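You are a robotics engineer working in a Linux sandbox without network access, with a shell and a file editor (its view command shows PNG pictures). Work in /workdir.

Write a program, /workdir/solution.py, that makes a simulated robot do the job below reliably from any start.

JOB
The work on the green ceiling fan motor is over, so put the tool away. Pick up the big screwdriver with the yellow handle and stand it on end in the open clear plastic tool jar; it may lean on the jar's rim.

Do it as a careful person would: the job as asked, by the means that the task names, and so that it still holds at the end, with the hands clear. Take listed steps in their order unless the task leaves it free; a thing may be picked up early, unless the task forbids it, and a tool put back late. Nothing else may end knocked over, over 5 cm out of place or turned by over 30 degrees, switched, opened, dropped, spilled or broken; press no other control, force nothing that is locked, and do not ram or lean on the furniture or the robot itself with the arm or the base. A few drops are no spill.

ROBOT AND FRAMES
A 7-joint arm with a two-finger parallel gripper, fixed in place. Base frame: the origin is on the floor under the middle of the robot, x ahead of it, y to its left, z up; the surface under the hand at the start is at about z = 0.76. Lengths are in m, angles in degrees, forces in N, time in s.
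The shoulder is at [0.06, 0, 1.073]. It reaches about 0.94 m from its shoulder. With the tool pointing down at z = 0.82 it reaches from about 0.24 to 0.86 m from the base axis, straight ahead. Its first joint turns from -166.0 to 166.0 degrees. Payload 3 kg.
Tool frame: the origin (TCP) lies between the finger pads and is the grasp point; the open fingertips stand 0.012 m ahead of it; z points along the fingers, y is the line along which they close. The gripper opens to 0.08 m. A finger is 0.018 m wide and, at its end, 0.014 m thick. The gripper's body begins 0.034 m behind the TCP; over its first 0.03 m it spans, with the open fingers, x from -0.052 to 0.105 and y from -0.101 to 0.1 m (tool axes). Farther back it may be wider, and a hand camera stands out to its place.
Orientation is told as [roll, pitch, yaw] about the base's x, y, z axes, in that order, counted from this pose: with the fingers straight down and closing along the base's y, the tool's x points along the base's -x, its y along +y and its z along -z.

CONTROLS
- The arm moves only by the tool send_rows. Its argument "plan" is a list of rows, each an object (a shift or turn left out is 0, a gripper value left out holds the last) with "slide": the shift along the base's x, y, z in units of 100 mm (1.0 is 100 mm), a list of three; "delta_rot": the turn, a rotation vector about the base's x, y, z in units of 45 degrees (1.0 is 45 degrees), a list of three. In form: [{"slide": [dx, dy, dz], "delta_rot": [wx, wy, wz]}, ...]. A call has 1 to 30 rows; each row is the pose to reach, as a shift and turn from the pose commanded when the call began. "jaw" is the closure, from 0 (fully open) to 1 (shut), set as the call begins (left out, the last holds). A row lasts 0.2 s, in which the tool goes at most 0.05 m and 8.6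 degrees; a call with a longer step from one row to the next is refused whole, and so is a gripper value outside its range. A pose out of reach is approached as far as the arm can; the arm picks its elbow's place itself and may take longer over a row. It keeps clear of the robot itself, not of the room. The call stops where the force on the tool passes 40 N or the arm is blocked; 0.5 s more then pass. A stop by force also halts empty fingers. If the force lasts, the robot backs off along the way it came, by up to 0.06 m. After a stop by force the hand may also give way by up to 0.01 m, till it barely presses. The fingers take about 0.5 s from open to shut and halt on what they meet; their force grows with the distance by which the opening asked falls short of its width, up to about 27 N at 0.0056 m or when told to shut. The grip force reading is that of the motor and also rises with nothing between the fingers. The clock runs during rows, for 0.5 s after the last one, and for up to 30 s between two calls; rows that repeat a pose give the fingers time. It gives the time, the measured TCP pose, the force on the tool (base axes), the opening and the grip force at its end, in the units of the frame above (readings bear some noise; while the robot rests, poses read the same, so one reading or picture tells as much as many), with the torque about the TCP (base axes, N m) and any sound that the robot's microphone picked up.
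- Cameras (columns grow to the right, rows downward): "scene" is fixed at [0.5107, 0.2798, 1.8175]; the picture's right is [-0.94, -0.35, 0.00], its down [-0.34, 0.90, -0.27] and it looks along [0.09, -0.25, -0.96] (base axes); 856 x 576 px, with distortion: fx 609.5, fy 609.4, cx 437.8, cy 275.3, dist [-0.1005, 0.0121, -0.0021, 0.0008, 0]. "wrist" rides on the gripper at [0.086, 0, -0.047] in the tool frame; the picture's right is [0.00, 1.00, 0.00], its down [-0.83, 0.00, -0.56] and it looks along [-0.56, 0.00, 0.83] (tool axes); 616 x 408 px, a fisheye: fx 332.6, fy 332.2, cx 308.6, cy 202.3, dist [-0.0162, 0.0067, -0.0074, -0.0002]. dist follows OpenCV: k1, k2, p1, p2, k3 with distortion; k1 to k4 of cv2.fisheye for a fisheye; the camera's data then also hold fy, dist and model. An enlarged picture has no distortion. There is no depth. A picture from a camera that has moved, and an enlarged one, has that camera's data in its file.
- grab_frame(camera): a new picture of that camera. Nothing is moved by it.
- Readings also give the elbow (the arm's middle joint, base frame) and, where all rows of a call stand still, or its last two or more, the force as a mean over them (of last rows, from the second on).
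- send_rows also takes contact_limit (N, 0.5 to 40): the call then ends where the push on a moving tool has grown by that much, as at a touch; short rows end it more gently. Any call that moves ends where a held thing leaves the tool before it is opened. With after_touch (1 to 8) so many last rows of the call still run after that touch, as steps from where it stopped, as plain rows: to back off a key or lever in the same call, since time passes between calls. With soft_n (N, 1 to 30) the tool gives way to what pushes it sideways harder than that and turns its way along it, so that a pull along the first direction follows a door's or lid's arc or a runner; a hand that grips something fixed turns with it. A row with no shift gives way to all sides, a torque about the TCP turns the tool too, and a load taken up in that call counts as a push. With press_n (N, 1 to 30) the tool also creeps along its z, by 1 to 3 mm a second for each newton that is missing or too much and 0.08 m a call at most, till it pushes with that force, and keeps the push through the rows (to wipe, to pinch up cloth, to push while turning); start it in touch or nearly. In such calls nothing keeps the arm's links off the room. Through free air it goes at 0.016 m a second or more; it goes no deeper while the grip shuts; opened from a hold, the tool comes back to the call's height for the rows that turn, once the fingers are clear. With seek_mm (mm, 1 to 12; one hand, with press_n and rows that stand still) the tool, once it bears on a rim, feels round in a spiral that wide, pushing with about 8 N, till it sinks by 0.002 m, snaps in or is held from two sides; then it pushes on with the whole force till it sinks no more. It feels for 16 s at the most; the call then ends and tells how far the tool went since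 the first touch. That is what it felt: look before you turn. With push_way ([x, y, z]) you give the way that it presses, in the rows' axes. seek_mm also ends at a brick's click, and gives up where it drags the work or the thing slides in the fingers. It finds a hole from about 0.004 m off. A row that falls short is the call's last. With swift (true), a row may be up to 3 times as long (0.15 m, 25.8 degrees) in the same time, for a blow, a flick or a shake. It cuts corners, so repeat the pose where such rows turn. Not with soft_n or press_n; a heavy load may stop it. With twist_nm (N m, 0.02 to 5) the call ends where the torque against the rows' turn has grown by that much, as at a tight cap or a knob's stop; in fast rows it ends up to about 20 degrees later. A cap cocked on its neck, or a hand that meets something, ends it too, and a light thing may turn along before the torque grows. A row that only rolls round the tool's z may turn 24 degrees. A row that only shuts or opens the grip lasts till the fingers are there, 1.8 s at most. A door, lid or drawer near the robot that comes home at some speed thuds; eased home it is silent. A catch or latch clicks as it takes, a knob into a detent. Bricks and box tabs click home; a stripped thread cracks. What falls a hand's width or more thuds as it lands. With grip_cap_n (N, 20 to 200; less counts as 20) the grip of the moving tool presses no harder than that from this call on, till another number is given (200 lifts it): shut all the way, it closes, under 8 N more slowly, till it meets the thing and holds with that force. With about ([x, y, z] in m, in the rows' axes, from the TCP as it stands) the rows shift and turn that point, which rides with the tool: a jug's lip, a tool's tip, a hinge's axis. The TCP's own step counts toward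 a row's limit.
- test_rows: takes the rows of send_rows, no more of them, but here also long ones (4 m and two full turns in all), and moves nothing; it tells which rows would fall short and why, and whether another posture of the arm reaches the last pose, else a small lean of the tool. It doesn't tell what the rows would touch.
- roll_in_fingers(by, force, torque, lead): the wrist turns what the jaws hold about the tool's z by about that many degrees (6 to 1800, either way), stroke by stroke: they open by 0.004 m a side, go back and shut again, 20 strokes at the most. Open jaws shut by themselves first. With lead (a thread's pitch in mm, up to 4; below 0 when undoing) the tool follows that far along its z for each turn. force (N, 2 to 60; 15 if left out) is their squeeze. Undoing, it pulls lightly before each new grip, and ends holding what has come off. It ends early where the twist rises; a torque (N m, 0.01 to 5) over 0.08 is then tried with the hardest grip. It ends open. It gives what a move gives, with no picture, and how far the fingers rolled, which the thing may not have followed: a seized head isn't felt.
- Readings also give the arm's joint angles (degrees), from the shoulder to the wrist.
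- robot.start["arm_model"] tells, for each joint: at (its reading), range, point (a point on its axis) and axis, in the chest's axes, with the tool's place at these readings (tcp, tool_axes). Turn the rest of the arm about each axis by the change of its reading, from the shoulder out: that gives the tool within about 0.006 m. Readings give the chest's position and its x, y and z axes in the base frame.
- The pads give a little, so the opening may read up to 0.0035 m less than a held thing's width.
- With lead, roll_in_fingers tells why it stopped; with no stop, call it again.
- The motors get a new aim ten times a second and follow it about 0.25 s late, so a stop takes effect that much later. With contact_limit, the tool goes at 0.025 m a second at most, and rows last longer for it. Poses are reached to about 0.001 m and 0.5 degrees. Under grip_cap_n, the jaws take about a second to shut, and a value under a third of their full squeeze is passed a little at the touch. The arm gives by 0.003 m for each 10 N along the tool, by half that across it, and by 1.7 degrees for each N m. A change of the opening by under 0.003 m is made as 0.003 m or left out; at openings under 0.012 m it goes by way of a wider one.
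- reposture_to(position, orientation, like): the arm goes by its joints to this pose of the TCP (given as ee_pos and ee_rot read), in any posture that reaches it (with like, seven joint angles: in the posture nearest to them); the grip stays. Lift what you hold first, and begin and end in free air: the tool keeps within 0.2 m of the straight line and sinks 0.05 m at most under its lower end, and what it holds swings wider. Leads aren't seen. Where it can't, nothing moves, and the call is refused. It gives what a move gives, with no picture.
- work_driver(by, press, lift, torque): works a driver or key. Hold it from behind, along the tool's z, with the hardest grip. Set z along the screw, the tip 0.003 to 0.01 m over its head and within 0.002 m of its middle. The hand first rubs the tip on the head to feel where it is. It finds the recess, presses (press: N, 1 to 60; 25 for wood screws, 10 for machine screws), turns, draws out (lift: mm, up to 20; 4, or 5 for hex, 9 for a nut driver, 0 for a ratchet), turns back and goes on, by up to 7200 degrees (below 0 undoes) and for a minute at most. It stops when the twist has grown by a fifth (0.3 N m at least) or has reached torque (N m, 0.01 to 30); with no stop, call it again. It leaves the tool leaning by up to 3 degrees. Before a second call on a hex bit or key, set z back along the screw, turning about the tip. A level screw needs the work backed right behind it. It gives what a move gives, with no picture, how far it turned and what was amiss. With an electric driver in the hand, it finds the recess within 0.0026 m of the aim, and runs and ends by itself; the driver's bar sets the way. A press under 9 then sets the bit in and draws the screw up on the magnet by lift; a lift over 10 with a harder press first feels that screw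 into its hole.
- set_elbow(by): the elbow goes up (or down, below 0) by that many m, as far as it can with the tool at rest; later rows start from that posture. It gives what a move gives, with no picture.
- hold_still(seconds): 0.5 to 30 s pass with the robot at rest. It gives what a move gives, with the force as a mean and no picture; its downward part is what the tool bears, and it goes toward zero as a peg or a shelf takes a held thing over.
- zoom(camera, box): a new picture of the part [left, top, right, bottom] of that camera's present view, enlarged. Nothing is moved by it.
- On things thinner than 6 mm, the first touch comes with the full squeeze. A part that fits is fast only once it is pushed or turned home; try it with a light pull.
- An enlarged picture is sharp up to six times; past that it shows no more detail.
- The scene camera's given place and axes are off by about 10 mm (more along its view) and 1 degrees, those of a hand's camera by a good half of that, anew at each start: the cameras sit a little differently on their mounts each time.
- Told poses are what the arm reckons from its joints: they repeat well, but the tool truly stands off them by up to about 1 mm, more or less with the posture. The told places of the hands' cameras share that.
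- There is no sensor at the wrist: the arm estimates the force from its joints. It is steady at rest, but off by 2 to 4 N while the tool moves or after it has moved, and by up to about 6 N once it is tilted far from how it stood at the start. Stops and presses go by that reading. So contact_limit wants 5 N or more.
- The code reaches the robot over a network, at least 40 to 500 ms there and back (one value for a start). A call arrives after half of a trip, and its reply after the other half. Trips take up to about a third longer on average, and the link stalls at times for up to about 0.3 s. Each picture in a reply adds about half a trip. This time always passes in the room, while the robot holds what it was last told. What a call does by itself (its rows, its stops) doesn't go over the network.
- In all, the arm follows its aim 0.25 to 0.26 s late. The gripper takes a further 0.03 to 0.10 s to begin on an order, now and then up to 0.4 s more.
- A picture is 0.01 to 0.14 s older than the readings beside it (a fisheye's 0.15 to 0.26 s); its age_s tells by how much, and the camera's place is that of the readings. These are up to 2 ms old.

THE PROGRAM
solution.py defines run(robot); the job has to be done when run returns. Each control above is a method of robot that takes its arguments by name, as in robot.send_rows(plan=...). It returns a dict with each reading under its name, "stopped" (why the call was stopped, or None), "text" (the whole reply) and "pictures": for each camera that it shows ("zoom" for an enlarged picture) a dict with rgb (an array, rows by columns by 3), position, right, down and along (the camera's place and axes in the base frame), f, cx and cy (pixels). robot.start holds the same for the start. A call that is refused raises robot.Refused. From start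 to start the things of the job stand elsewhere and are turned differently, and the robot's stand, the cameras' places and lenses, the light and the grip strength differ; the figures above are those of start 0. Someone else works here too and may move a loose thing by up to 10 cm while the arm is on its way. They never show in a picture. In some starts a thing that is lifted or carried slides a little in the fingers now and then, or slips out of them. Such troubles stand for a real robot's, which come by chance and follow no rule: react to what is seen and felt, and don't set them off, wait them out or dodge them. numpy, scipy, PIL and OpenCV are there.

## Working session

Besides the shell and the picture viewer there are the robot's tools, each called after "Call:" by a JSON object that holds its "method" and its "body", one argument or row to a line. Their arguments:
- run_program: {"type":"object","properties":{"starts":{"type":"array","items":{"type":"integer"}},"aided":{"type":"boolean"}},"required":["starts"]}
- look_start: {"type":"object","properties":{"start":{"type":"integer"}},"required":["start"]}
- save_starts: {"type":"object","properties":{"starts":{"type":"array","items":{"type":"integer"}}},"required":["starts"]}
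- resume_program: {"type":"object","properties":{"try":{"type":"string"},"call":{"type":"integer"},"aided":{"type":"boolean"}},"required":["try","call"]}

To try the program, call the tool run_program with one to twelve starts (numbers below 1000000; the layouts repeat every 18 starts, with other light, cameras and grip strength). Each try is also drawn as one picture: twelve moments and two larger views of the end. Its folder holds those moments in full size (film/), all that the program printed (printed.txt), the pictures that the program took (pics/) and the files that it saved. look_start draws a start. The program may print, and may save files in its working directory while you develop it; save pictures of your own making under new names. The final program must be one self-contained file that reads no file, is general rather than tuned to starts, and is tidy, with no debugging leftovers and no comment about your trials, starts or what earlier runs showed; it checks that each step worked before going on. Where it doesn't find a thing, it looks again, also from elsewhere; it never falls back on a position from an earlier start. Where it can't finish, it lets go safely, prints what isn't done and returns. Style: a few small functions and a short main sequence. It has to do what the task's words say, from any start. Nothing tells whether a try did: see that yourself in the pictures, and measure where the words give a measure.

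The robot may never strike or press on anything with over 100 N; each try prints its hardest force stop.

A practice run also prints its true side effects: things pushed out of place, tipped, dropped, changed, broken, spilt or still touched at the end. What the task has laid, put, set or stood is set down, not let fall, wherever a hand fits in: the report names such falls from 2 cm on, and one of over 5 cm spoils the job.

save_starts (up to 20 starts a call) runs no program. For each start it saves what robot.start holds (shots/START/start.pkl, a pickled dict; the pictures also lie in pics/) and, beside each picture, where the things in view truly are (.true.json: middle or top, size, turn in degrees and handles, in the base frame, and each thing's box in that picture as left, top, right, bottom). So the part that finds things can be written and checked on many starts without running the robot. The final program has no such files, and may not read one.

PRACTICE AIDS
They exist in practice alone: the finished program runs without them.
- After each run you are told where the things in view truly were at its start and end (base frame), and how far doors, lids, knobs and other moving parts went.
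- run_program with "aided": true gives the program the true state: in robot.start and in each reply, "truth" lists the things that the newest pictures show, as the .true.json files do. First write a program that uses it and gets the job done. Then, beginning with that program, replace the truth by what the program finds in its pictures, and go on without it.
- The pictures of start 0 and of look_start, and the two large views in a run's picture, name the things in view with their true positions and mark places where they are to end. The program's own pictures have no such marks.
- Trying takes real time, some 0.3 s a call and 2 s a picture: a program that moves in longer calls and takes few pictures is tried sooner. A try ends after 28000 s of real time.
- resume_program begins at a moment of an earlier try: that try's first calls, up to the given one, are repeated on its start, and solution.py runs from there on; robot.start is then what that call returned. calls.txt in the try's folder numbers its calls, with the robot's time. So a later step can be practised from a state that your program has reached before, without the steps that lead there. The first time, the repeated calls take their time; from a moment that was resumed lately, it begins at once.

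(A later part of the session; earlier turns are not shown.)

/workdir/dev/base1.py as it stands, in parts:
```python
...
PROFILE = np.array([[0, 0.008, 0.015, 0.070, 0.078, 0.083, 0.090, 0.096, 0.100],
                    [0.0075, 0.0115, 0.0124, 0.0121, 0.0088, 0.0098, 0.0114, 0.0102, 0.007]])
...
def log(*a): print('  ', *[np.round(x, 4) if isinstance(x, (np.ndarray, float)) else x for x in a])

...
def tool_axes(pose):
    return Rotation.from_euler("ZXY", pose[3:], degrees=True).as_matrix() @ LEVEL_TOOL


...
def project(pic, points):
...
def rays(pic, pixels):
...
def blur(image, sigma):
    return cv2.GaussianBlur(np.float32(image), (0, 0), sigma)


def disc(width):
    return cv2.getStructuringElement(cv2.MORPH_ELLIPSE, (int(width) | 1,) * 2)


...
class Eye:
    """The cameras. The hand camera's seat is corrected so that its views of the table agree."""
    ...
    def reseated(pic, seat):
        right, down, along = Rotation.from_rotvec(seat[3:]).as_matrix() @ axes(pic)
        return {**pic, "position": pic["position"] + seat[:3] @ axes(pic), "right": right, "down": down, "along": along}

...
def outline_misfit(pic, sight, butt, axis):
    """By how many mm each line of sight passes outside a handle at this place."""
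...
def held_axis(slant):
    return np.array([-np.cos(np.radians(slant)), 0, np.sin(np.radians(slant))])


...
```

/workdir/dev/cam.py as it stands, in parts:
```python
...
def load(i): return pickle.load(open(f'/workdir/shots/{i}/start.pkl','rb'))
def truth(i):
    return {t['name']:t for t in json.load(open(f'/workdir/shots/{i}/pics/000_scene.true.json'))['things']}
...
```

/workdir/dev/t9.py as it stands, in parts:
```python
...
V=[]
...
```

```bash
cd /workdir && for s in 7 8 10 11 13 14 15 16 17; do echo "== $s"; grep -E "SLANT|held true|spot|touch|relay|jar moved" runs/010_start$s/log.txt | cut -c1-110; done; python3 - <<'E'
import pickle,cv2,numpy as np
rows=[]
for s in (7,8,10,11):
    D=pickle.load(open(f'runs/010_start{s}/held.pkl','rb'))
    rows.append(np.hstack([cv2.resize(D[k]['zoom']['rgb'][:,:,::-1],(380,380),interpolation=cv2.INTER_AREA) for k in (1,3,5,6)]))
print(D[0]['zoom']['rgb'].shape,D[0]['truth'])
cv2.imwrite('dev/m.png',np.vstack(rows))
E
```

```text
== 7
   SLANT 16.0
   spot [0.0195 0.0325 0.    ]
   held true 38.0 [-0.0917  0.0002  0.0308] slant 17.4368 from butt 0.0264 [0.245, 0.025, 0.025]
   held true 40.6 [-0.0925 -0.0003  0.0304] slant 17.0879 from butt 0.0257 [0.245, 0.025, 0.025]
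   held true 50.5 [-0.0915 -0.0006  0.0304] slant 17.2622 from butt 0.0266 [0.245, 0.025, 0.025]
   held true 55.1 [-0.0922  0.0001  0.0306] slant 17.2261 from butt 0.026 [0.245, 0.025, 0.025]
   jar moved [-0.002  0.006  0.   ]
   held true 58.5 [-0.092  -0.0006  0.0308] slant 17.4134 from butt 0.0261 [0.245, 0.025, 0.025]
   held true 63.2 [-0.0922  0.0001  0.0302] slant 17.0307 from butt 0.0261 [0.245, 0.025, 0.025]
   held true 74.7 [-0.0927 -0.0002  0.0297] slant 16.6466 from butt 0.0257 [0.245, 0.025, 0.025]
   touch 0.0001
   held true 81.8 [-0.0918 -0.0002  0.0298] slant 16.853 from butt 0.0266 [0.245, 0.025, 0.025]
== 8
   SLANT 22.0
   spot [0.0195 0.0325 0.    ]
   held true 26.9 [-0.0911 -0.0013  0.0414] slant 23.3833 from butt 0.0232 [0.245, 0.025, 0.025]
   held true 28.6 [-0.0909 -0.0008  0.0409] slant 23.1575 from butt 0.0236 [0.245, 0.025, 0.025]
   held true 33.3 [-0.0914 -0.0011  0.0413] slant 23.2367 from butt 0.023 [0.245, 0.025, 0.025]
   held true 37.1 [-0.0917 -0.0013  0.0414] slant 23.2858 from butt 0.0227 [0.245, 0.025, 0.025]
   jar moved [-0.002  0.004  0.   ]
   held true 39.5 [-0.0909 -0.001   0.0412] slant 23.3063 from butt 0.0235 [0.245, 0.025, 0.025]
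   held true 42.9 [-0.0911 -0.0006  0.041 ] slant 23.1989 from butt 0.0234 [0.245, 0.025, 0.025]
   held true 53.2 [-0.091  -0.0003  0.0413] slant 23.3448 from butt 0.0233 [0.245, 0.025, 0.025]
   touch 0.0005
   held true 58.5 [-0.0915 -0.0008  0.0417] slant 23.4678 from butt 0.0228 [0.245, 0.025, 0.025]
== 10
   SLANT 10.0
   spot [0.0165 0.034  0.    ]
   relay 395.5978 -25.5978 0.092
   held true 53.0 [-0.0953 -0.0009  0.0212] slant 11.3733 from butt 0.0253 [0.245, 0.025, 0.025]
   held true 54.9 [-0.095  -0.0002  0.021 ] slant 11.3185 from butt 0.0256 [0.245, 0.025, 0.025]
   held true 61.1 [-0.0954 -0.0004  0.0209] slant 11.2308 from butt 0.0252 [0.245, 0.025, 0.025]
   held true 64.8 [-0.0952 -0.0006  0.0213] slant 11.4438 from butt 0.0254 [0.245, 0.025, 0.025]
   jar moved [-0.003  0.003  0.   ]
   held true 67.3 [-0.0949 -0.0003  0.0203] slant 10.9076 from butt 0.0258 [0.245, 0.025, 0.025]
   held true 70.7 [-0.0943 -0.0002  0.0199] slant 10.7481 from butt 0.0265 [0.245, 0.025, 0.025]
   held true 80.9 [-0.0954 -0.0003  0.0211] slant 11.3273 from butt 0.0252 [0.245, 0.025, 0.025]
   touch 0.0
   held true 86.5 [-0.0958 -0.0005  0.0207] slant 11.0232 from butt 0.0249 [0.245, 0.025, 0.025]
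== 11
   SLANT 16.0
   spot [0.021  0.0315 0.    ]
   held true 32.6 [-0.0929 -0.0008  0.0307] slant 17.1406 from butt 0.0252 [0.245, 0.025, 0.025]
   held true 35.4 [-0.0932 -0.0009  0.0311] slant 17.311 from butt 0.0248 [0.245, 0.025, 0.025]
   held true 41.5 [-0.0933 -0.0006  0.031 ] slant 17.278 from butt 0.0248 [0.245, 0.025, 0.025]
   held true 46.2 [-0.0932 -0.0007  0.0305] slant 16.998 from butt 0.025 [0.245, 0.025, 0.025]
   jar moved [-0.002  0.004  0.   ]
   held true 49.5 [-0.0937 -0.0004  0.03  ] slant 16.6623 from butt 0.0247 [0.245, 0.025, 0.025]
   held true 54.1 [-0.0936 -0.0003  0.0306] slant 17.0041 from butt 0.0246 [0.245, 0.025, 0.025]
   held true 65.8 [-0.0931 -0.0004  0.0303] slant 16.8942 from butt 0.0252 [0.245, 0.025, 0.025]
   touch 0.0011
   held true 72.5 [-0.0933 -0.0001  0.0301] slant 16.7904 from butt 0.0251 [0.245, 0.025, 0.025]
== 13
   SLANT 10.0
   spot [0.0195 0.0325 0.    ]
   held true 32.1 [-0.0925 -0.      0.0204] slant 11.2546 from butt 0.0282 [0.245, 0.025, 0.025]
== 14
   SLANT 10.0
   spot [0.0195 0.0325 0.    ]
   held true 33.1 [-0.0933 -0.0008  0.0207] slant 11.3637 from butt 0.0274 [0.245, 0.025, 0.025]
   held true 36.0 [-0.0932 -0.0008  0.0205] slant 11.2445 from butt 0.0275 [0.245, 0.025, 0.025]
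   held true 41.6 [-0.0933 -0.0001  0.0203] slant 11.0627 from butt 0.0274 [0.245, 0.025, 0.025]
   held true 46.5 [-0.0952 -0.0008  0.0199] slant 10.6535 from butt 0.0256 [0.245, 0.025, 0.025]
   jar moved [-0.004  0.005  0.   ]
   held true 50.1 [-0.0948 -0.0007  0.0196] slant 10.5124 from butt 0.026 [0.245, 0.025, 0.025]
   held true 55.2 [-0.0951  0.      0.0196] slant 10.5123 from butt 0.0258 [0.245, 0.025, 0.025]
   held true 67.1 [-0.0971  0.0006  0.0201] slant 10.5549 from butt 0.0237 [0.245, 0.025, 0.025]
   touch 0.0008
   held true 74.4 [-0.097   0.0007  0.02  ] slant 10.4996 from butt 0.0239 [0.245, 0.025, 0.025]
== 15
   SLANT 22.0
   spot [0.0195 0.0325 0.    ]
   held true 38.4 [-0.0877  0.0011  0.0387] slant 22.7098 from butt 0.0274 [0.245, 0.025, 0.025]
   held true 41.3 [-0.0876  0.0012  0.0393] slant 23.0887 from butt 0.0273 [0.245, 0.025, 0.025]
   held true 52.4 [-0.0871  0.0005  0.0392] slant 23.1363 from butt 0.0278 [0.245, 0.025, 0.025]
   held true 57.4 [-0.0872  0.0011  0.0392] slant 23.116 from butt 0.0276 [0.245, 0.025, 0.025]
   jar moved [-0.001  0.002  0.   ]
   held true 60.9 [-0.0873  0.0012  0.0396] slant 23.2685 from butt 0.0274 [0.245, 0.025, 0.025]
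   held true 66.0 [-0.0883  0.001   0.0397] slant 23.1029 from butt 0.0265 [0.245, 0.025, 0.025]
   held true 78.0 [-0.089  -0.0003  0.0399] slant 23.0756 from butt 0.0258 [0.245, 0.025, 0.025]
   touch 0.0001
   held true 85.5 [-0.0882 -0.0001  0.0393] slant 22.9266 from butt 0.0268 [0.245, 0.025, 0.025]
== 16
   SLANT 16.0
   spot [0.021  0.0315 0.    ]
   held true 33.4 [-0.0909 -0.0008  0.0299] slant 17.0912 from butt 0.0274 [0.245, 0.025, 0.025]
   held true 36.2 [-0.091  -0.0005  0.0305] slant 17.3878 from butt 0.0271 [0.245, 0.025, 0.025]
   held true 42.5 [-0.0918 -0.0005  0.031 ] slant 17.5334 from butt 0.0262 [0.245, 0.025, 0.025]
   held true 47.3 [-0.0916 -0.0003  0.0301] slant 17.0668 from butt 0.0266 [0.245, 0.025, 0.025]
   jar moved [-0.001  0.005  0.   ]
   held true 50.8 [-0.0919 -0.0004  0.0308] slant 17.4089 from butt 0.0262 [0.245, 0.025, 0.025]
   held true 55.8 [-0.0916 -0.0001  0.0309] slant 17.4947 from butt 0.0265 [0.245, 0.025, 0.025]
   held true 67.6 [-0.0917 -0.0001  0.031 ] slant 17.5406 from butt 0.0263 [0.245, 0.025, 0.025]
   touch -0.0002
   held true 75.0 [-0.0915  0.      0.031 ] slant 17.5599 from butt 0.0265 [0.245, 0.025, 0.025]
== 17
   SLANT 22.0
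   spot [0.0185 0.033  0.    ]
   held true 27.1 [-0.0897  0.0003  0.04  ] slant 22.9672 from butt 0.0251 [0.245, 0.025, 0.025]
   held true 28.9 [-0.0897  0.      0.04  ] slant 22.9258 from butt 0.0251 [0.245, 0.025, 0.025]
   held true 33.3 [-0.0879  0.0002  0.0448] slant 25.9737 from butt 0.0247 [0.245, 0.025, 0.025]
   held true 37.1 [-0.0879  0.0001  0.0443] slant 25.6873 from butt 0.0249 [0.245, 0.025, 0.025]
   jar moved [-0.002  0.002  0.   ]
   held true 39.7 [-0.0881  0.0001  0.045 ] slant 26.0288 from butt 0.0244 [0.245, 0.025, 0.025]
   held true 43.2 [-0.0884 -0.      0.0446] slant 25.7108 from butt 0.0244 [0.245, 0.025, 0.025]
   held true 53.6 [-0.0889 -0.0002  0.0445] slant 25.575 from butt 0.024 [0.245, 0.025, 0.025]
   touch 0.0001
   held true 59.1 [-0.0881  0.0002  0.044 ] slant 25.4751 from butt 0.0249 [0.245, 0.025, 0.025]
(616, 616, 3) [{'name': 'yellow screwdriver', 'centre': [0.546, 0.373, 0.771], 'size': [0.245, 0.025, 0.025], 'yaw': -175.0, 'tilt': 22, 'foot_top_z': [0.755, 0.788]}]
```

View /workdir/dev/m.png

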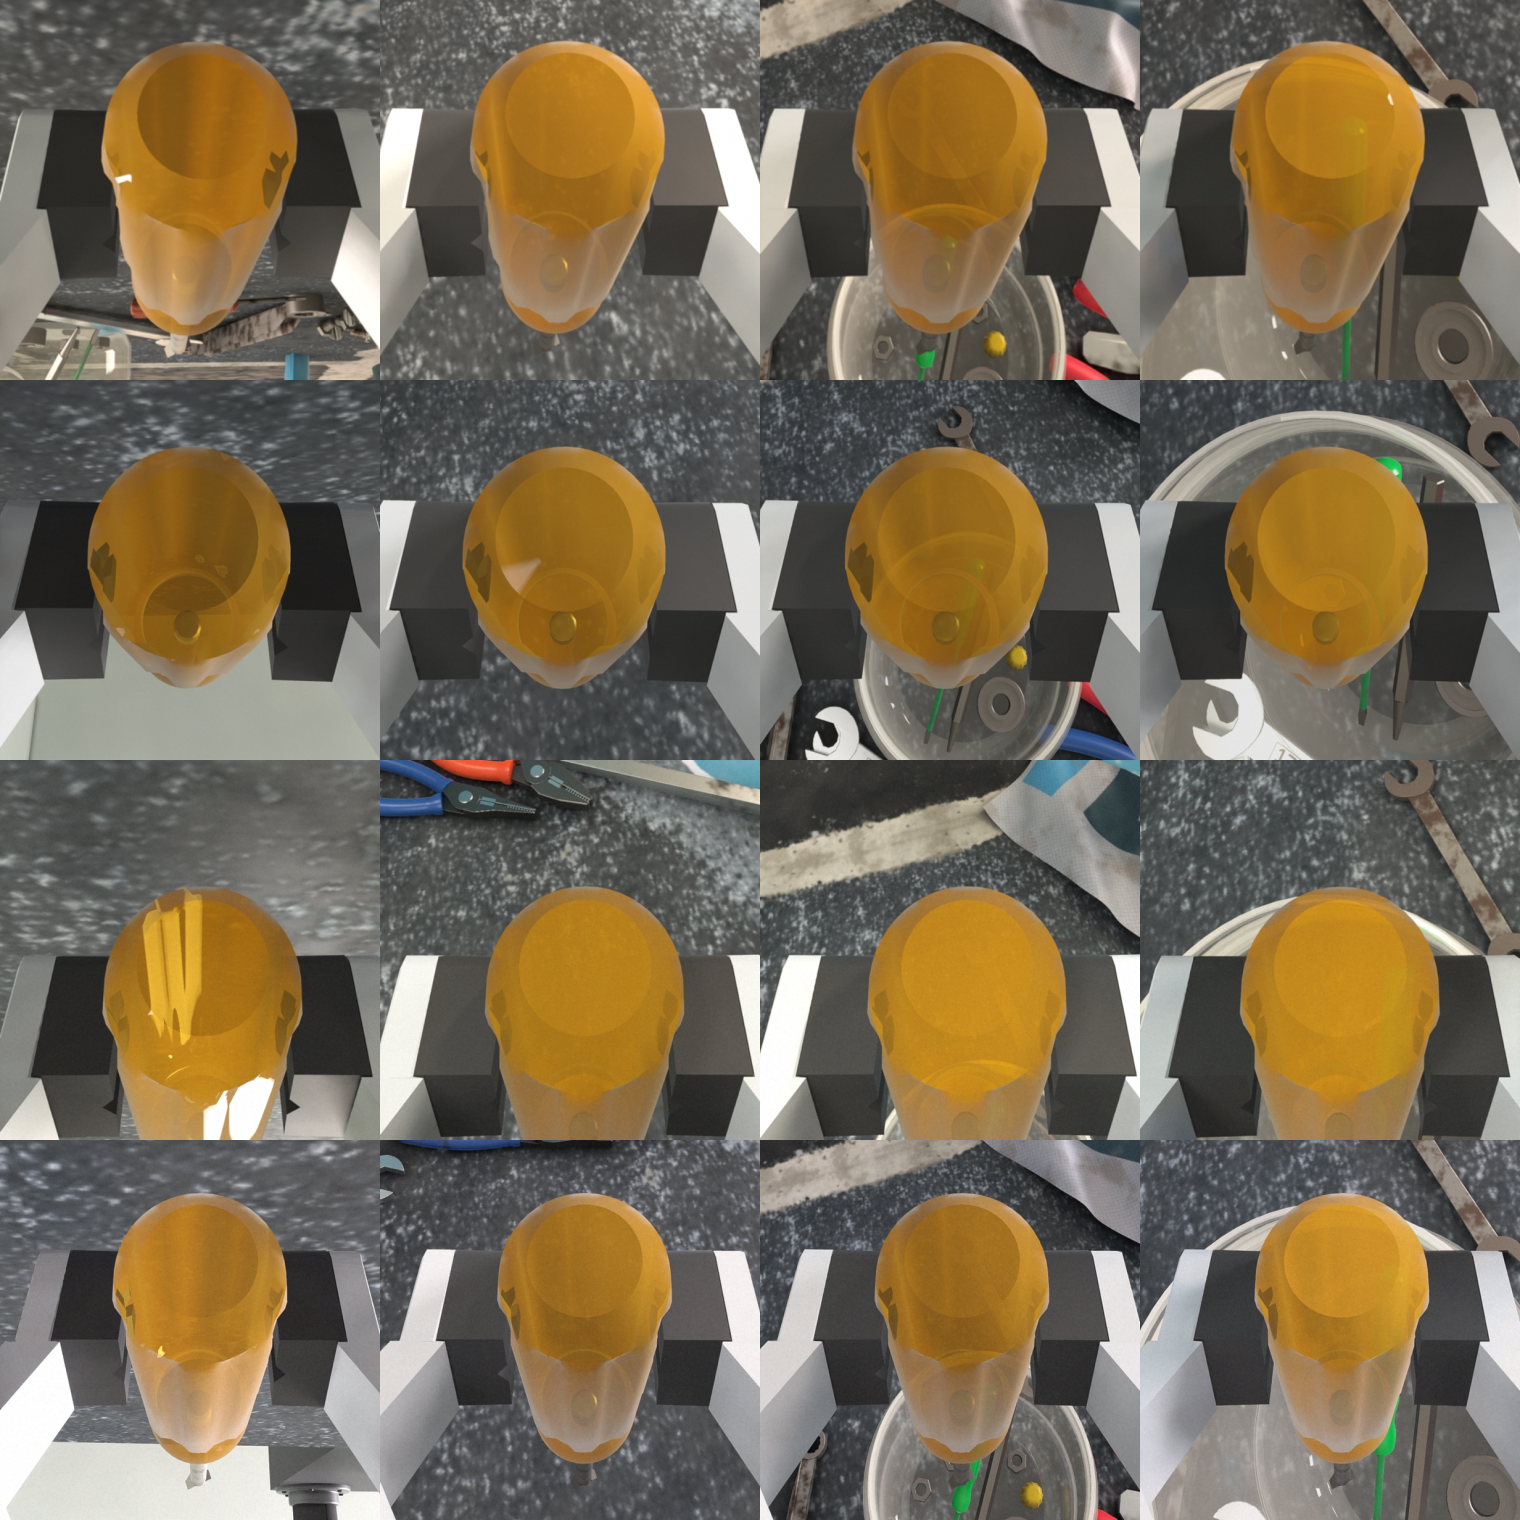

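```bash
cd /workdir/dev && cat > t10.py <<'E'
import sys; sys.path.insert(0,'/workdir/dev')
import numpy as np, cv2, pickle, glob
import base1 as S
from base1 import *
def load_all(pat='../runs/010_start*/held.pkl'):
    out=[]
    for f in sorted(glob.glob(pat)):
        for k,d in enumerate(pickle.load(open(f,'rb'))):
            d['name']=f.split('/')[2]+f'#{k}'
            turn=tool_axes(d['pose']); m=turn.T@(np.array(d['truth'][0]['centre'])-d['pose'][:3])
            d['m']=m; d['sl']=np.degrees(np.arctan2(m[2]-0.003,-m[0])); d['turn']=turn
            d['z']=Eye.reseated(d['zoom'],d['seat']); out.append(d)
    return out
def warmth(rgb):
    s=blur(np.log(rgb+20.0),1.5)
    w=s[...,0]-s[...,2]
    return w
if __name__=='__main__':
    D=load_all(); V=[]
    for d in D:
        if d['name'][-1] in '15':
            w=warmth(d['zoom']['rgb']); w0=np.median(w[w<0.3]); print(d['name'],w0)
            v=cv2.applyColorMap(np.uint8(np.clip((w-w0)/0.6,0,1)*255),cv2.COLORMAP_TURBO)
            V.append(cv2.resize(v,(300,300),interpolation=cv2.INTER_AREA))
    cv2.imwrite('m.png',np.vstack([np.hstack(V[i:i+4]) for i in (0,4,8,12)]))
E
python3 t10.py
```

```text
010_start10#1 0.026836395
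010_start10#5 0.038888454
010_start11#1 -0.0021994114
010_start11#5 0.007996082
010_start14#1 -0.022444725
010_start14#5 0.023514748
010_start15#1 -0.022724867
010_start15#5 -0.0069839954
010_start16#1 0.077088356
010_start16#5 0.09071827
010_start17#1 0.0027558804
010_start17#5 0.012194157
010_start7#1 0.06085515
010_start7#5 0.08476806
010_start8#1 0.011472225
010_start8#5 0.006023407
```

View /workdir/dev/m.png

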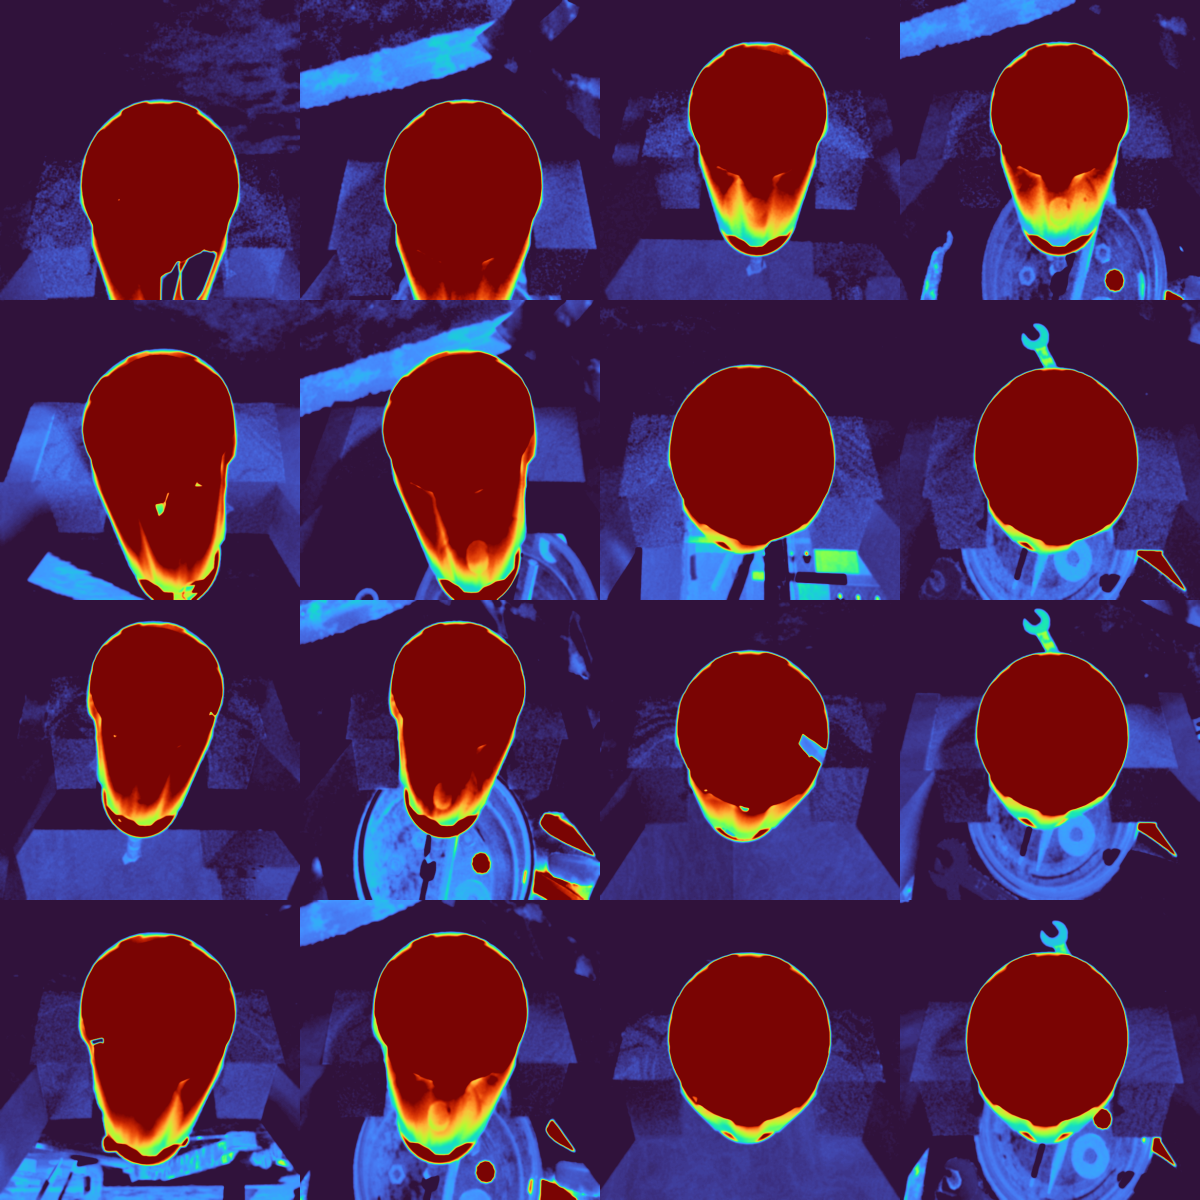

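```bash
cd /workdir/dev && cat > t11.py <<'E'
from t10 import *
def outline(pic, thr=0.22):
    w=warmth(pic['rgb']); mask=np.uint8(w>np.median(w[w<0.3])+thr)
    mask=cv2.morphologyEx(cv2.morphologyEx(mask,cv2.MORPH_CLOSE,disc(9)),cv2.MORPH_OPEN,disc(41))
    c=max(cv2.findContours(mask,cv2.RETR_EXTERNAL,cv2.CHAIN_APPROX_NONE)[0],key=cv2.contourArea)[:,0]
    c=c[((c>2)&(c<np.array(mask.shape[::-1])-3)).all(axis=1)]
    return c[::1+len(c)//150]
def fit(d,sight,starts=(10,18,26),scale=0.25):
    pose,turn,pic=d['pose'],d['turn'],d['z']
    misfit=lambda v: S.outline_misfit(pic,sight,pose[:3]+turn@v[:3],turn@held_axis(v[3]))
    fits=[least_squares(misfit,[*(-0.026*held_axis(s)),s],loss='cauchy',f_scale=scale,x_scale=[.001,.001,.001,1],max_nfev=50) for s in starts]
    return min(fits,key=lambda f:f.cost)
if __name__=='__main__':
    D=load_all()
    for d in D:
        d['sight']=rays(d['z'],outline(d['z']))
    for d in D:
        f=fit(d,d['sight']); v=f.x; mid=v[:3]+0.1225*held_axis(v[3])
        print(d['name'],'true %.1f fit %.1f  err %.2f'%(d['sl'],v[3],np.abs(f.fun).mean()),np.round(1000*(mid-d['m']),1),np.round(1000*v[:3],1))
E
python3 t11.py
```

```text
010_start10#0 true 10.8 fit 29.5  err 0.47 [15.8  1.6 33.2] [27.2  0.7 -5.9]
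010_start10#1 true 10.7 fit 29.5  err 0.47 [15.6  1.3 33.9] [27.2  1.1 -5.4]
010_start10#2 true 10.7 fit 10.5  err 0.19 [3.  1.7 0.1] [28.1  1.3 -1.4]
010_start10#3 true 10.9 fit 10.3  err 0.17 [3.2 2.  0.1] [28.5  1.4 -0.6]
010_start10#4 true 10.3 fit 10.5  err 0.17 [2.7 1.8 1.3] [28.2  1.5 -0.7]
010_start10#5 true 10.2 fit 10.3  err 0.17 [2.4 1.9 0.9] [28.6  1.7 -1. ]
010_start10#6 true 10.7 fit 10.4  err 0.18 [3.5 1.3 0. ] [28.6  1.  -0.9]
010_start10#7 true 10.4 fit 10.4  err 0.17 [3.7 1.9 0.7] [28.5  1.4 -0.7]
010_start11#0 true 16.6 fit 16.4  err 0.42 [1.7 2.  1.3] [26.3  1.2 -2.5]
010_start11#1 true 16.7 fit 16.7  err 0.43 [2.  1.9 2.1] [26.1  1.  -2. ]
010_start11#2 true 16.7 fit 17.1  err 0.37 [3.6 2.4 2.6] [27.4  1.8 -2.5]
010_start11#3 true 16.4 fit 17.9  err 0.31 [5.  2.3 3.8] [28.3  1.7 -3.4]
010_start11#4 true 16.1 fit 17.7  err 0.31 [4.8 2.4 3.7] [27.9  2.  -3.5]
010_start11#5 true 16.4 fit 18.3  err 0.34 [5.2 1.6 4.4] [27.9  1.4 -3.4]
010_start11#6 true 16.3 fit 18.1  err 0.30 [5.2 1.5 3.9] [28.5  1.1 -3.9]
010_start11#7 true 16.2 fit 18.4  err 0.32 [5.1 1.8 4.9] [28.   1.7 -3.6]
010_start13#0 true 10.7 fit 9.3  err 0.35 [-2.5  1.2 -0.2] [25.9  1.1  0.4]
010_start14#0 true 10.8 fit 9.2  err 0.35 [ 0.8  1.9 -2.7] [28.5  1.  -1.6]
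010_start14#1 true 10.7 fit 9.5  err 0.33 [ 0.7  1.8 -2.6] [28.4  1.  -2.2]
010_start14#2 true 10.5 fit 9.6  err 2.24 [ 0.9  1.5 -1.7] [28.3  1.4 -2. ]
010_start14#3 true 10.1 fit 9.5  err 0.32 [ 3.4  1.9 -1.3] [29.1  1.1 -1.6]
010_start14#4 true 9.9 fit 9.5  err 0.34 [ 3.2  2.3 -1.7] [29.2  1.6 -2.4]
010_start14#5 true 9.9 fit 10.8  err 0.48 [3.6 1.1 0.5] [28.9  1.1 -2.8]
010_start14#6 true 10.0 fit 9.6  err 0.30 [ 3.9  0.4 -1.4] [27.5  1.  -1.6]
010_start14#7 true 9.9 fit 9.7  err 0.45 [ 3.7  0.8 -1. ] [27.5  1.5 -1.7]
010_start15#0 true 22.2 fit 21.4  err 0.18 [ 1.8 -0.8 -2.1] [28.1  0.3 -8.1]
010_start15#1 true 22.5 fit 21.7  err 0.14 [ 1.7 -1.1 -2.3] [28.   0.2 -8.3]
010_start15#2 true 22.6 fit 21.8  err 0.14 [ 2.9  0.2 -1.9] [29.5  0.7 -8.2]
010_start15#3 true 22.6 fit 21.8  err 0.13 [ 3.  -0.3 -0.5] [29.6  0.7 -6.7]
010_start15#4 true 22.7 fit 21.8  err 0.20 [ 3.6 -0.4 -1.4] [30.   0.9 -7.2]
010_start15#5 true 22.6 fit 21.7  err 0.13 [ 2.9 -0.2 -1.2] [28.4  0.8 -6.9]
010_start15#6 true 22.5 fit 21.8  err 0.14 [ 3.7  1.  -0.9] [28.4  0.7 -6.6]
010_start15#7 true 22.4 fit 22.0  err 0.15 [ 3.3  0.4 -0.1] [28.7  0.3 -6.7]
010_start16#0 true 16.5 fit 15.3  err 0.26 [ 0.3  2.1 -0.7] [27.6  1.3 -3.2]
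010_start16#1 true 16.8 fit 15.4  err 0.25 [-0.1  1.5 -1. ] [27.  1. -3.]
010_start16#2 true 17.0 fit 15.7  err 0.50 [ 0.9  2.1 -1. ] [27.   1.7 -3.1]
010_start16#3 true 16.5 fit 15.2  err 0.26 [ 1.1  1.9 -1. ] [27.7  1.6 -3. ]
010_start16#4 true 16.8 fit 15.1  err 0.24 [ 1.7  2.1 -2.1] [28.1  1.6 -3.3]
010_start16#5 true 16.9 fit 15.2  err 0.25 [ 1.5  1.5 -1.7] [28.1  1.4 -2.9]
010_start16#6 true 17.0 fit 15.4  err 0.26 [ 2.4  1.9 -2.4] [28.8  1.8 -3.9]
010_start16#7 true 17.0 fit 15.3  err 0.43 [ 1.9  1.4 -2.4] [28.5  1.4 -3.8]
010_start17#0 true 22.4 fit 21.4  err 0.41 [ 2.5  0.2 -1.8] [26.8  0.5 -6.5]
010_start17#1 true 22.4 fit 21.4  err 0.40 [ 2.2  0.4 -2. ] [26.6  0.4 -6.6]
010_start17#2 true 25.4 fit 24.2  err 0.14 [ 1.8  0.  -2.1] [25.7  0.3 -7.4]
010_start17#3 true 25.2 fit 24.3  err 0.15 [ 3.2  0.3 -1.9] [27.   0.3 -8. ]
010_start17#4 true 25.5 fit 24.3  err 0.14 [ 3.7  0.5 -2.7] [27.2  0.6 -8. ]
010_start17#5 true 25.2 fit 24.6  err 0.16 [ 3.9  0.4 -1.7] [26.9  0.4 -8.1]
010_start17#6 true 25.0 fit 24.7  err 0.18 [ 3.6  0.2 -1.1] [26.   0.  -7.9]
010_start17#7 true 24.9 fit 29.6  err 0.17 [ 8.4 -0.   7.5] [26.8  0.2 -9.1]
010_start7#0 true 16.9 fit 15.5  err 0.29 [ 0.8  0.7 -2.1] [27.2  0.9 -4.1]
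010_start7#1 true 16.5 fit 15.4  err 0.34 [ 1.4  1.2 -1.7] [27.   0.9 -3.8]
010_start7#2 true 16.7 fit 15.5  err 0.27 [ 0.8  0.4 -1.8] [27.4 -0.2 -4. ]
010_start7#3 true 16.7 fit 15.3  err 0.24 [ 1.8 -0.4 -2. ] [27.8 -0.3 -3.7]
010_start7#4 true 16.8 fit 17.1  err 0.41 [2.7 0.4 0.7] [27.9 -0.1 -4.6]
010_start7#5 true 16.5 fit 17.8  err 0.36 [ 3.7 -0.2  1.9] [28.2 -0.1 -5.4]
010_start7#6 true 16.1 fit 17.4  err 0.41 [ 3.8 -0.2  1.7] [27.9 -0.4 -5.2]
010_start7#7 true 16.3 fit 17.8  err 0.36 [3.2 0.1 2.5] [28.  -0.1 -5.1]
010_start8#0 true 22.9 fit 22.1  err 0.17 [ 4.2  1.2 -2.1] [26.5 -0.1 -6.8]
010_start8#1 true 22.6 fit 22.1  err 0.16 [ 3.6  0.4 -1.5] [26.1 -0.4 -6.8]
010_start8#2 true 22.7 fit 22.0  err 0.15 [ 3.5  0.8 -1.5] [25.6 -0.2 -6.1]
010_start8#3 true 22.8 fit 22.0  err 0.17 [ 4.4  0.6 -1.9] [26.4 -0.7 -6.3]
010_start8#4 true 22.8 fit 22.2  err 0.17 [ 4.1  0.4 -1.3] [26.6 -0.6 -6.5]
010_start8#5 true 22.7 fit 25.8  err 0.16 [ 7.3 -0.1  4.9] [26.5 -0.7 -7.4]
010_start8#6 true 22.8 fit 27.6  err 0.14 [ 8.6 -0.3  7.6] [26.1 -0.6 -7.8]
010_start8#7 true 22.9 fit 28.1  err 0.13 [9.4 0.1 8.3] [26.  -0.8 -7.7]
```

```bash
cd /workdir/dev && cat > t12.py <<'E'
from t10 import *
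from scipy.optimize import minimize
import time
def likely(rgb,thr=0.18):
    w=blur(np.log((rgb[...,0]+20.0)/(rgb[...,2]+20.0)),1.5)
    L=np.clip((w-np.median(w[w<0.3])-thr)/0.1,-1,1)
    L[(rgb.min(axis=2)>235)]*=0.2
    return L
def fit(d,L,prof,starts=(10,17,24)):
    pose,turn,pic=d['pose'],d['turn'],d['z']
    rings=np.array([[a,r*np.cos(t),r*np.sin(t)] for a,r in prof.T for t in np.linspace(0,2*np.pi,33)[1:]])
    def cost(v):
        pts=v[:3]/1000+rings@np.array([held_axis(v[3]),[0,1,0],held_axis(v[3]+90)])
        hull=cv2.convexHull(np.int32(16*project(pic,pose[:3]+pts@turn.T)))
        m=cv2.fillConvexPoly(np.zeros(L.shape,np.float32),hull,1,shift=4)
        return -np.vdot(m,L)/np.maximum(L,0).sum() if 0 else -np.vdot(m,L)
    fits=[]
    for s in starts:
        x=np.r_[-26*held_axis(s)+[0,0,3],s]
        fits.append(minimize(cost,x,method='Nelder-Mead',options=dict(initial_simplex=np.vstack([x,x+3*np.eye(4)]),xatol=0.05,fatol=5)))
    f=min(fits,key=lambda f:f.fun); return f.x,-f.fun/np.maximum(L,0).sum(),[round(g.x[3],1) for g in fits]
if __name__=='__main__':
    D=load_all(); t=time.time(); E=[]
    for d in D:
        v,q,al=fit(d,likely(d['zoom']['rgb']),PROFILE); mid=v[:3]/1000+0.1225*held_axis(v[3])
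        E.append([v[3]-d['sl'],*(1000*(mid-d['m']))])
        print(d['name'],'true %.1f fit %.1f q %.2f'%(d['sl'],v[3],q),np.round(1000*(mid-d['m']),1),np.round(v[:3],1),al)
    print(np.mean(E,0),np.std(E,0),(time.time()-t)/len(D))
E
python3 t12.py
```

```text
010_start10#0 true 10.8 fit 10.5 q 0.97 [ 2.7  1.5 -0.7] [27.9  0.6 -1.8] [np.float64(10.3), np.float64(10.5), np.float64(10.8)]
010_start10#1 true 10.7 fit 10.8 q 0.97 [2.8 1.3 0.3] [28.1  1.1 -1.6] [np.float64(9.6), np.float64(10.8), np.float64(10.6)]
010_start10#2 true 10.7 fit 10.5 q 0.98 [ 3.4  1.7 -0.1] [28.4  1.3 -1.6] [np.float64(10.0), np.float64(9.9), np.float64(10.5)]
010_start10#3 true 10.9 fit 10.3 q 0.95 [ 3.5  2.  -0.3] [28.9  1.4 -0.9] [np.float64(9.7), np.float64(10.6), np.float64(10.3)]
010_start10#4 true 10.3 fit 10.5 q 0.90 [3.1 1.8 1. ] [28.7  1.5 -0.9] [np.float64(9.6), np.float64(10.5), np.float64(10.4)]
010_start10#5 true 10.2 fit 10.2 q 0.98 [2.7 1.9 0.6] [28.9  1.7 -1.1] [np.float64(10.2), np.float64(10.5), np.float64(10.3)]
010_start10#6 true 10.7 fit 10.4 q 0.94 [ 3.9  1.3 -0.3] [29.   1.  -1.2] [np.float64(10.2), np.float64(10.4), np.float64(10.4)]
010_start10#7 true 10.4 fit 10.3 q 0.95 [4.1 1.9 0.4] [28.8  1.4 -0.9] [np.float64(9.4), np.float64(10.3), np.float64(10.0)]
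010_start11#0 true 16.6 fit 14.5 q 0.97 [ 0.1  1.9 -1.3] [25.8  1.1 -1.4] [np.float64(14.5), np.float64(15.3), np.float64(14.8)]
010_start11#1 true 16.7 fit 14.7 q 0.97 [ 0.2  1.8 -0.8] [25.5  0.9 -0.8] [np.float64(14.4), np.float64(14.9), np.float64(14.7)]
010_start11#2 true 16.7 fit 14.7 q 0.97 [ 1.1  2.3 -0.6] [26.3  1.8 -0.7] [np.float64(14.4), np.float64(15.1), np.float64(14.7)]
010_start11#3 true 16.4 fit 14.6 q 0.98 [ 1.6  2.3 -0.6] [27.   1.6 -1. ] [np.float64(14.6), np.float64(14.6), np.float64(14.9)]
010_start11#4 true 16.1 fit 14.7 q 0.90 [ 2.1  2.4 -0.6] [26.9  2.  -1.6] [np.float64(14.5), np.float64(14.6), np.float64(14.7)]
010_start11#5 true 16.4 fit 14.8 q 0.95 [ 1.8  1.7 -0.5] [26.6  1.4 -1.1] [np.float64(14.8), np.float64(14.9), np.float64(15.2)]
010_start11#6 true 16.3 fit 14.7 q 0.96 [ 1.6  1.4 -0.6] [27.   1.  -1.4] [np.float64(14.7), np.float64(14.9), np.float64(14.9)]
010_start11#7 true 16.2 fit 14.5 q 0.96 [ 0.8  1.7 -0.1] [26.1  1.6 -0.6] [np.float64(14.5), np.float64(14.8), np.float64(14.6)]
010_start13#0 true 10.7 fit 9.5 q 0.97 [-1.8  1.2 -0.4] [26.5  1.1 -0.1] [np.float64(9.5), np.float64(9.6), np.float64(9.5)]
010_start14#0 true 10.8 fit 9.6 q 0.97 [ 1.2  2.  -2.6] [28.7  1.1 -2.2] [np.float64(8.9), np.float64(9.6), np.float64(9.6)]
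010_start14#1 true 10.7 fit 9.7 q 0.97 [ 1.   1.8 -2.5] [28.5  1.  -2.6] [np.float64(9.3), np.float64(9.7), np.float64(9.7)]
010_start14#2 true 10.5 fit 9.6 q 0.95 [ 0.5  1.5 -1.9] [28.   1.3 -2. ] [np.float64(8.7), np.float64(9.7), np.float64(9.6)]
010_start14#3 true 10.1 fit 9.6 q 0.97 [ 3.6  1.9 -1.4] [29.2  1.1 -1.9] [np.float64(9.4), np.float64(9.6), np.float64(9.5)]
010_start14#4 true 9.9 fit 9.5 q 0.93 [ 3.1  2.3 -1.9] [29.1  1.6 -2.4] [np.float64(9.4), np.float64(9.5), np.float64(9.5)]
010_start14#5 true 9.9 fit 9.3 q 0.98 [ 3.   1.  -1.8] [28.8  1.1 -2. ] [np.float64(8.9), np.float64(9.2), np.float64(9.3)]
010_start14#6 true 10.0 fit 9.5 q 0.95 [ 4.   0.4 -1.7] [27.6  1.  -1.9] [np.float64(9.4), np.float64(9.5), np.float64(9.5)]
010_start14#7 true 9.9 fit 9.5 q 0.95 [ 3.5  0.7 -1.4] [27.4  1.4 -1.7] [np.float64(9.5), np.float64(9.8), np.float64(9.8)]
010_start15#0 true 22.2 fit 21.1 q 0.93 [ 1.9 -0.9 -2.8] [28.4  0.2 -8.2] [np.float64(21.2), np.float64(21.1), np.float64(23.1)]
010_start15#1 true 22.5 fit 21.5 q 0.95 [ 1.8 -1.1 -2.7] [28.2  0.2 -8.3] [np.float64(21.5), np.float64(21.5), np.float64(21.6)]
010_start15#2 true 22.6 fit 21.8 q 0.98 [ 3.1  0.2 -2.1] [29.8  0.7 -8.3] [np.float64(21.8), np.float64(21.8), np.float64(21.8)]
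010_start15#3 true 22.6 fit 21.8 q 0.98 [ 3.2 -0.4 -0.6] [29.7  0.7 -6.9] [np.float64(21.8), np.float64(21.8), np.float64(21.7)]
010_start15#4 true 22.7 fit 21.9 q 0.90 [ 4.  -0.4 -1.4] [30.3  0.8 -7.5] [np.float64(24.4), np.float64(21.8), np.float64(21.9)]
010_start15#5 true 22.6 fit 21.7 q 0.96 [ 3.2 -0.2 -1.4] [28.6  0.8 -7.1] [np.float64(21.7), np.float64(21.7), np.float64(21.6)]
010_start15#6 true 22.5 fit 21.8 q 0.98 [ 4.   0.9 -1.2] [28.7  0.7 -6.8] [np.float64(21.8), np.float64(21.8), np.float64(21.7)]
010_start15#7 true 22.4 fit 21.7 q 0.98 [ 3.3  0.4 -0.7] [28.9  0.3 -6.8] [np.float64(21.7), np.float64(21.8), np.float64(24.1)]
010_start16#0 true 16.5 fit 15.4 q 0.98 [ 0.9  2.1 -1. ] [28.1  1.3 -3.6] [np.float64(15.4), np.float64(15.4), np.float64(15.5)]
010_start16#1 true 16.8 fit 15.5 q 0.98 [ 0.5  1.5 -1.3] [27.6  1.  -3.5] [np.float64(15.5), np.float64(15.6), np.float64(15.5)]
010_start16#2 true 17.0 fit 15.5 q 0.96 [ 1.3  2.1 -1.7] [27.5  1.6 -3.5] [np.float64(15.5), np.float64(15.5), np.float64(15.6)]
010_start16#3 true 16.5 fit 15.3 q 0.98 [ 1.6  1.9 -1.2] [28.1  1.6 -3.5] [np.float64(15.3), np.float64(15.3), np.float64(15.3)]
010_start16#4 true 16.8 fit 15.2 q 0.87 [ 2.3  2.1 -2.3] [28.7  1.7 -3.7] [np.float64(15.2), np.float64(15.2), np.float64(15.3)]
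010_start16#5 true 16.9 fit 15.2 q 0.87 [ 1.8  1.5 -2. ] [28.5  1.4 -3.3] [np.float64(15.2), np.float64(15.1), np.float64(15.2)]
010_start16#6 true 17.0 fit 15.4 q 0.95 [ 3.   1.9 -2.7] [29.4  1.8 -4.3] [np.float64(15.4), np.float64(15.3), np.float64(15.4)]
010_start16#7 true 17.0 fit 15.4 q 0.95 [ 2.7  1.3 -2.7] [29.3  1.3 -4.4] [np.float64(15.4), np.float64(15.4), np.float64(15.4)]
010_start17#0 true 22.4 fit 21.5 q 0.97 [ 3.1  0.2 -2. ] [27.3  0.5 -7. ] [np.float64(21.5), np.float64(21.5), np.float64(21.5)]
010_start17#1 true 22.4 fit 21.4 q 0.98 [ 2.7  0.4 -2.2] [27.   0.4 -7. ] [np.float64(21.4), np.float64(21.4), np.float64(21.4)]
010_start17#2 true 25.4 fit 24.1 q 0.99 [ 1.9  0.  -2.3] [25.9  0.2 -7.5] [np.float64(24.1), np.float64(24.1), np.float64(24.1)]
010_start17#3 true 25.2 fit 24.1 q 0.98 [ 3.3  0.3 -2.5] [27.2  0.4 -8.2] [np.float64(24.1), np.float64(24.1), np.float64(24.1)]
010_start17#4 true 25.5 fit 24.1 q 0.89 [ 3.7  0.5 -3.1] [27.4  0.6 -8.1] [np.float64(24.2), np.float64(24.3), np.float64(24.1)]
010_start17#5 true 25.2 fit 24.1 q 0.96 [ 3.8  0.3 -2.9] [27.2  0.3 -8.2] [np.float64(24.1), np.float64(24.1), np.float64(24.1)]
010_start17#6 true 25.0 fit 24.2 q 0.98 [ 3.4  0.2 -2.4] [26.3 -0.  -8. ] [np.float64(24.2), np.float64(24.1), np.float64(24.2)]
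010_start17#7 true 24.9 fit 24.3 q 0.98 [ 3.4  0.  -1.3] [26.9  0.3 -7.8] [np.float64(24.3), np.float64(24.5), np.float64(24.3)]
010_start7#0 true 16.9 fit 15.5 q 0.92 [ 1.1  0.8 -2.3] [27.5  0.9 -4.4] [np.float64(15.5), np.float64(15.5), np.float64(15.6)]
010_start7#1 true 16.5 fit 15.4 q 0.97 [ 1.8  1.2 -1.8] [27.4  0.9 -4. ] [np.float64(15.4), np.float64(15.4), np.float64(15.4)]
010_start7#2 true 16.7 fit 15.6 q 0.98 [ 1.3  0.3 -2. ] [27.8 -0.2 -4.4] [np.float64(15.6), np.float64(15.5), np.float64(15.6)]
010_start7#3 true 16.7 fit 15.3 q 0.98 [ 2.2 -0.5 -2.3] [28.2 -0.3 -3.9] [np.float64(15.3), np.float64(15.2), np.float64(15.2)]
010_start7#4 true 16.8 fit 15.4 q 0.88 [ 1.6  0.3 -2.3] [27.8 -0.3 -3.8] [np.float64(15.4), np.float64(15.2), np.float64(15.4)]
010_start7#5 true 16.5 fit 15.4 q 0.93 [ 2.1 -0.3 -2.3] [28.1 -0.1 -4.6] [np.float64(15.3), np.float64(15.3), np.float64(15.4)]
010_start7#6 true 16.1 fit 15.4 q 0.97 [ 2.5 -0.3 -1.5] [27.8 -0.5 -4.4] [np.float64(15.5), np.float64(15.4), np.float64(15.4)]
010_start7#7 true 16.3 fit 15.3 q 0.97 [ 1.5  0.1 -1.6] [27.8 -0.2 -4.2] [np.float64(15.3), np.float64(15.3), np.float64(15.4)]
010_start8#0 true 22.9 fit 21.7 q 0.99 [ 4.   1.1 -2.9] [26.7 -0.2 -6.9] [np.float64(21.7), np.float64(21.7), np.float64(21.6)]
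010_start8#1 true 22.6 fit 21.7 q 0.99 [ 3.5  0.4 -2.5] [26.4 -0.4 -6.9] [np.float64(21.7), np.float64(21.8), np.float64(21.7)]
010_start8#2 true 22.7 fit 21.6 q 0.99 [ 3.3  0.8 -2.2] [25.8 -0.3 -6.1] [np.float64(21.6), np.float64(21.7), np.float64(21.7)]
010_start8#3 true 22.8 fit 21.6 q 0.99 [ 4.4  0.6 -2.7] [26.6 -0.7 -6.4] [np.float64(21.7), np.float64(21.6), np.float64(25.0)]
010_start8#4 true 22.8 fit 21.6 q 0.97 [ 3.8  0.4 -2.5] [26.8 -0.6 -6.5] [np.float64(21.6), np.float64(21.6), np.float64(24.9)]
010_start8#5 true 22.7 fit 21.7 q 0.96 [ 3.8 -0.1 -2.2] [26.6 -0.7 -6.4] [np.float64(21.7), np.float64(21.7), np.float64(24.7)]
010_start8#6 true 22.8 fit 21.8 q 0.98 [ 3.6 -0.4 -2.3] [26.3 -0.6 -6.4] [np.float64(21.8), np.float64(21.5), np.float64(24.9)]
010_start8#7 true 22.9 fit 21.7 q 0.98 [ 3.7  0.  -2.5] [26.  -0.8 -6.1] [np.float64(21.7), np.float64(21.7), np.float64(25.0)]
[-1.02487681  2.4889418   0.93988522 -1.57784029] [0.50033869 1.2358042  0.90503665 0.96708544] 0.09271315427926871
```

```bash
cd /workdir/dev && cat > t13.py <<'E'
import re,glob,numpy as np,os
from cam import truth
for d in sorted(glob.glob('../runs/008_*')+glob.glob('../runs/010_*')):
    s=int(d.split('start')[1]); f=d+'/log.txt' if os.path.exists(d+'/log.txt') else d+'/printed.txt'
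    t=truth(s)['yellow screwdriver']; out=[]
    for e,sh,v in re.findall(r'lying\? (\S+) (\S+) \[(.*?)\]',open(f).read()):
        v=np.array(v.split(),float)
        if float(sh)>0.15: out.append(np.round(1000*(v[:2]+0.1225*np.array([np.cos(np.radians(v[2])),np.sin(np.radians(v[2]))])-t['centre'][:2])).astype(int).tolist())
    print(s,out)
E
python3 t13.py; cat > t14.py <<'E'
from t12 import *
D=load_all()[::3]
for d in D: d['L']=likely(d['zoom']['rgb'])
for prof in ([[0, 0.008, 0.015, 0.070, 0.078, 0.083, 0.090, 0.096, 0.100],[0.0075, 0.0115, 0.0124, 0.0121, 0.0088, 0.0098, 0.0114, 0.0102, 0.007]],
 [[0, 0.007, 0.013, 0.070, 0.078, 0.083, 0.090, 0.096, 0.100],[0.0075, 0.0117, 0.0125, 0.0121, 0.0088, 0.0098, 0.012, 0.0108, 0.007]],
 [[0, 0.006, 0.012, 0.070, 0.078, 0.083, 0.090, 0.096, 0.100],[0.0075, 0.0115, 0.0125, 0.0121, 0.0088, 0.0098, 0.012, 0.0115, 0.007]],
 [[0, 0.005, 0.010, 0.070, 0.078, 0.083, 0.090, 0.096, 0.100],[0.0075, 0.0113, 0.0125, 0.0121, 0.0088, 0.0098, 0.0124, 0.0115, 0.007]]):
    E=[]
    for d in D:
        v,q,al=fit(d,d['L'],np.array(prof)); mid=v[:3]/1000+0.1225*held_axis(v[3])
        E.append([v[3]-d['sl'],*(1000*(mid-d['m'])),q])
    print(np.round(np.mean(E,0),3),np.round(np.std(E,0),2))
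E
python3 t14.py
```

```text
1 [[1, 0], [3, 1], [1, 0]]
12 [[-2, -2], [0, 1], [0, -1]]
2 [[-2, 0], [0, 0], [0, -1]]
3 [[-6, -4], [1, 0], [-1, 0]]
4 [[0, 0], [1, -1], [1, 0]]
5 [[1, -2], [1, -2], [1, -2]]
6 [[-2, -7], [-2, 2], [-1, 1]]
9 [[-4, -3], [-32, -41], [-30, -44]]
10 [[-4, 1], [0, 1], [-98, -41], [-97, -41]]
11 [[-3, -3], [0, -1], [1, -1]]
13 [[-2, 2], [0, 0], [1, -2]]
14 [[-3, 1], [-1, 0], [-1, 1]]
15 [[-1, -1], [-1, 0], [0, -1]]
16 [[-1, -2], [0, -1], [-1, -1]]
17 [[-1, 0], [1, 0], [2, -1]]
7 [[-2, 1], [0, 2], [1, 1]]
8 [[0, -1], [1, 1], [2, -1]]
[-1.015  2.629  1.073 -1.635  0.959] [0.44 1.17 0.88 0.9  0.03]
[-0.876  0.961  1.079 -0.544  0.964] [0.32 1.04 0.87 0.84 0.03]
[-0.837  0.47   1.081 -0.31   0.962] [0.35 1.   0.87 0.98 0.03]
[-0.672 -0.376  1.101  0.545  0.962] [0.33 1.06 0.86 0.93 0.03]
```

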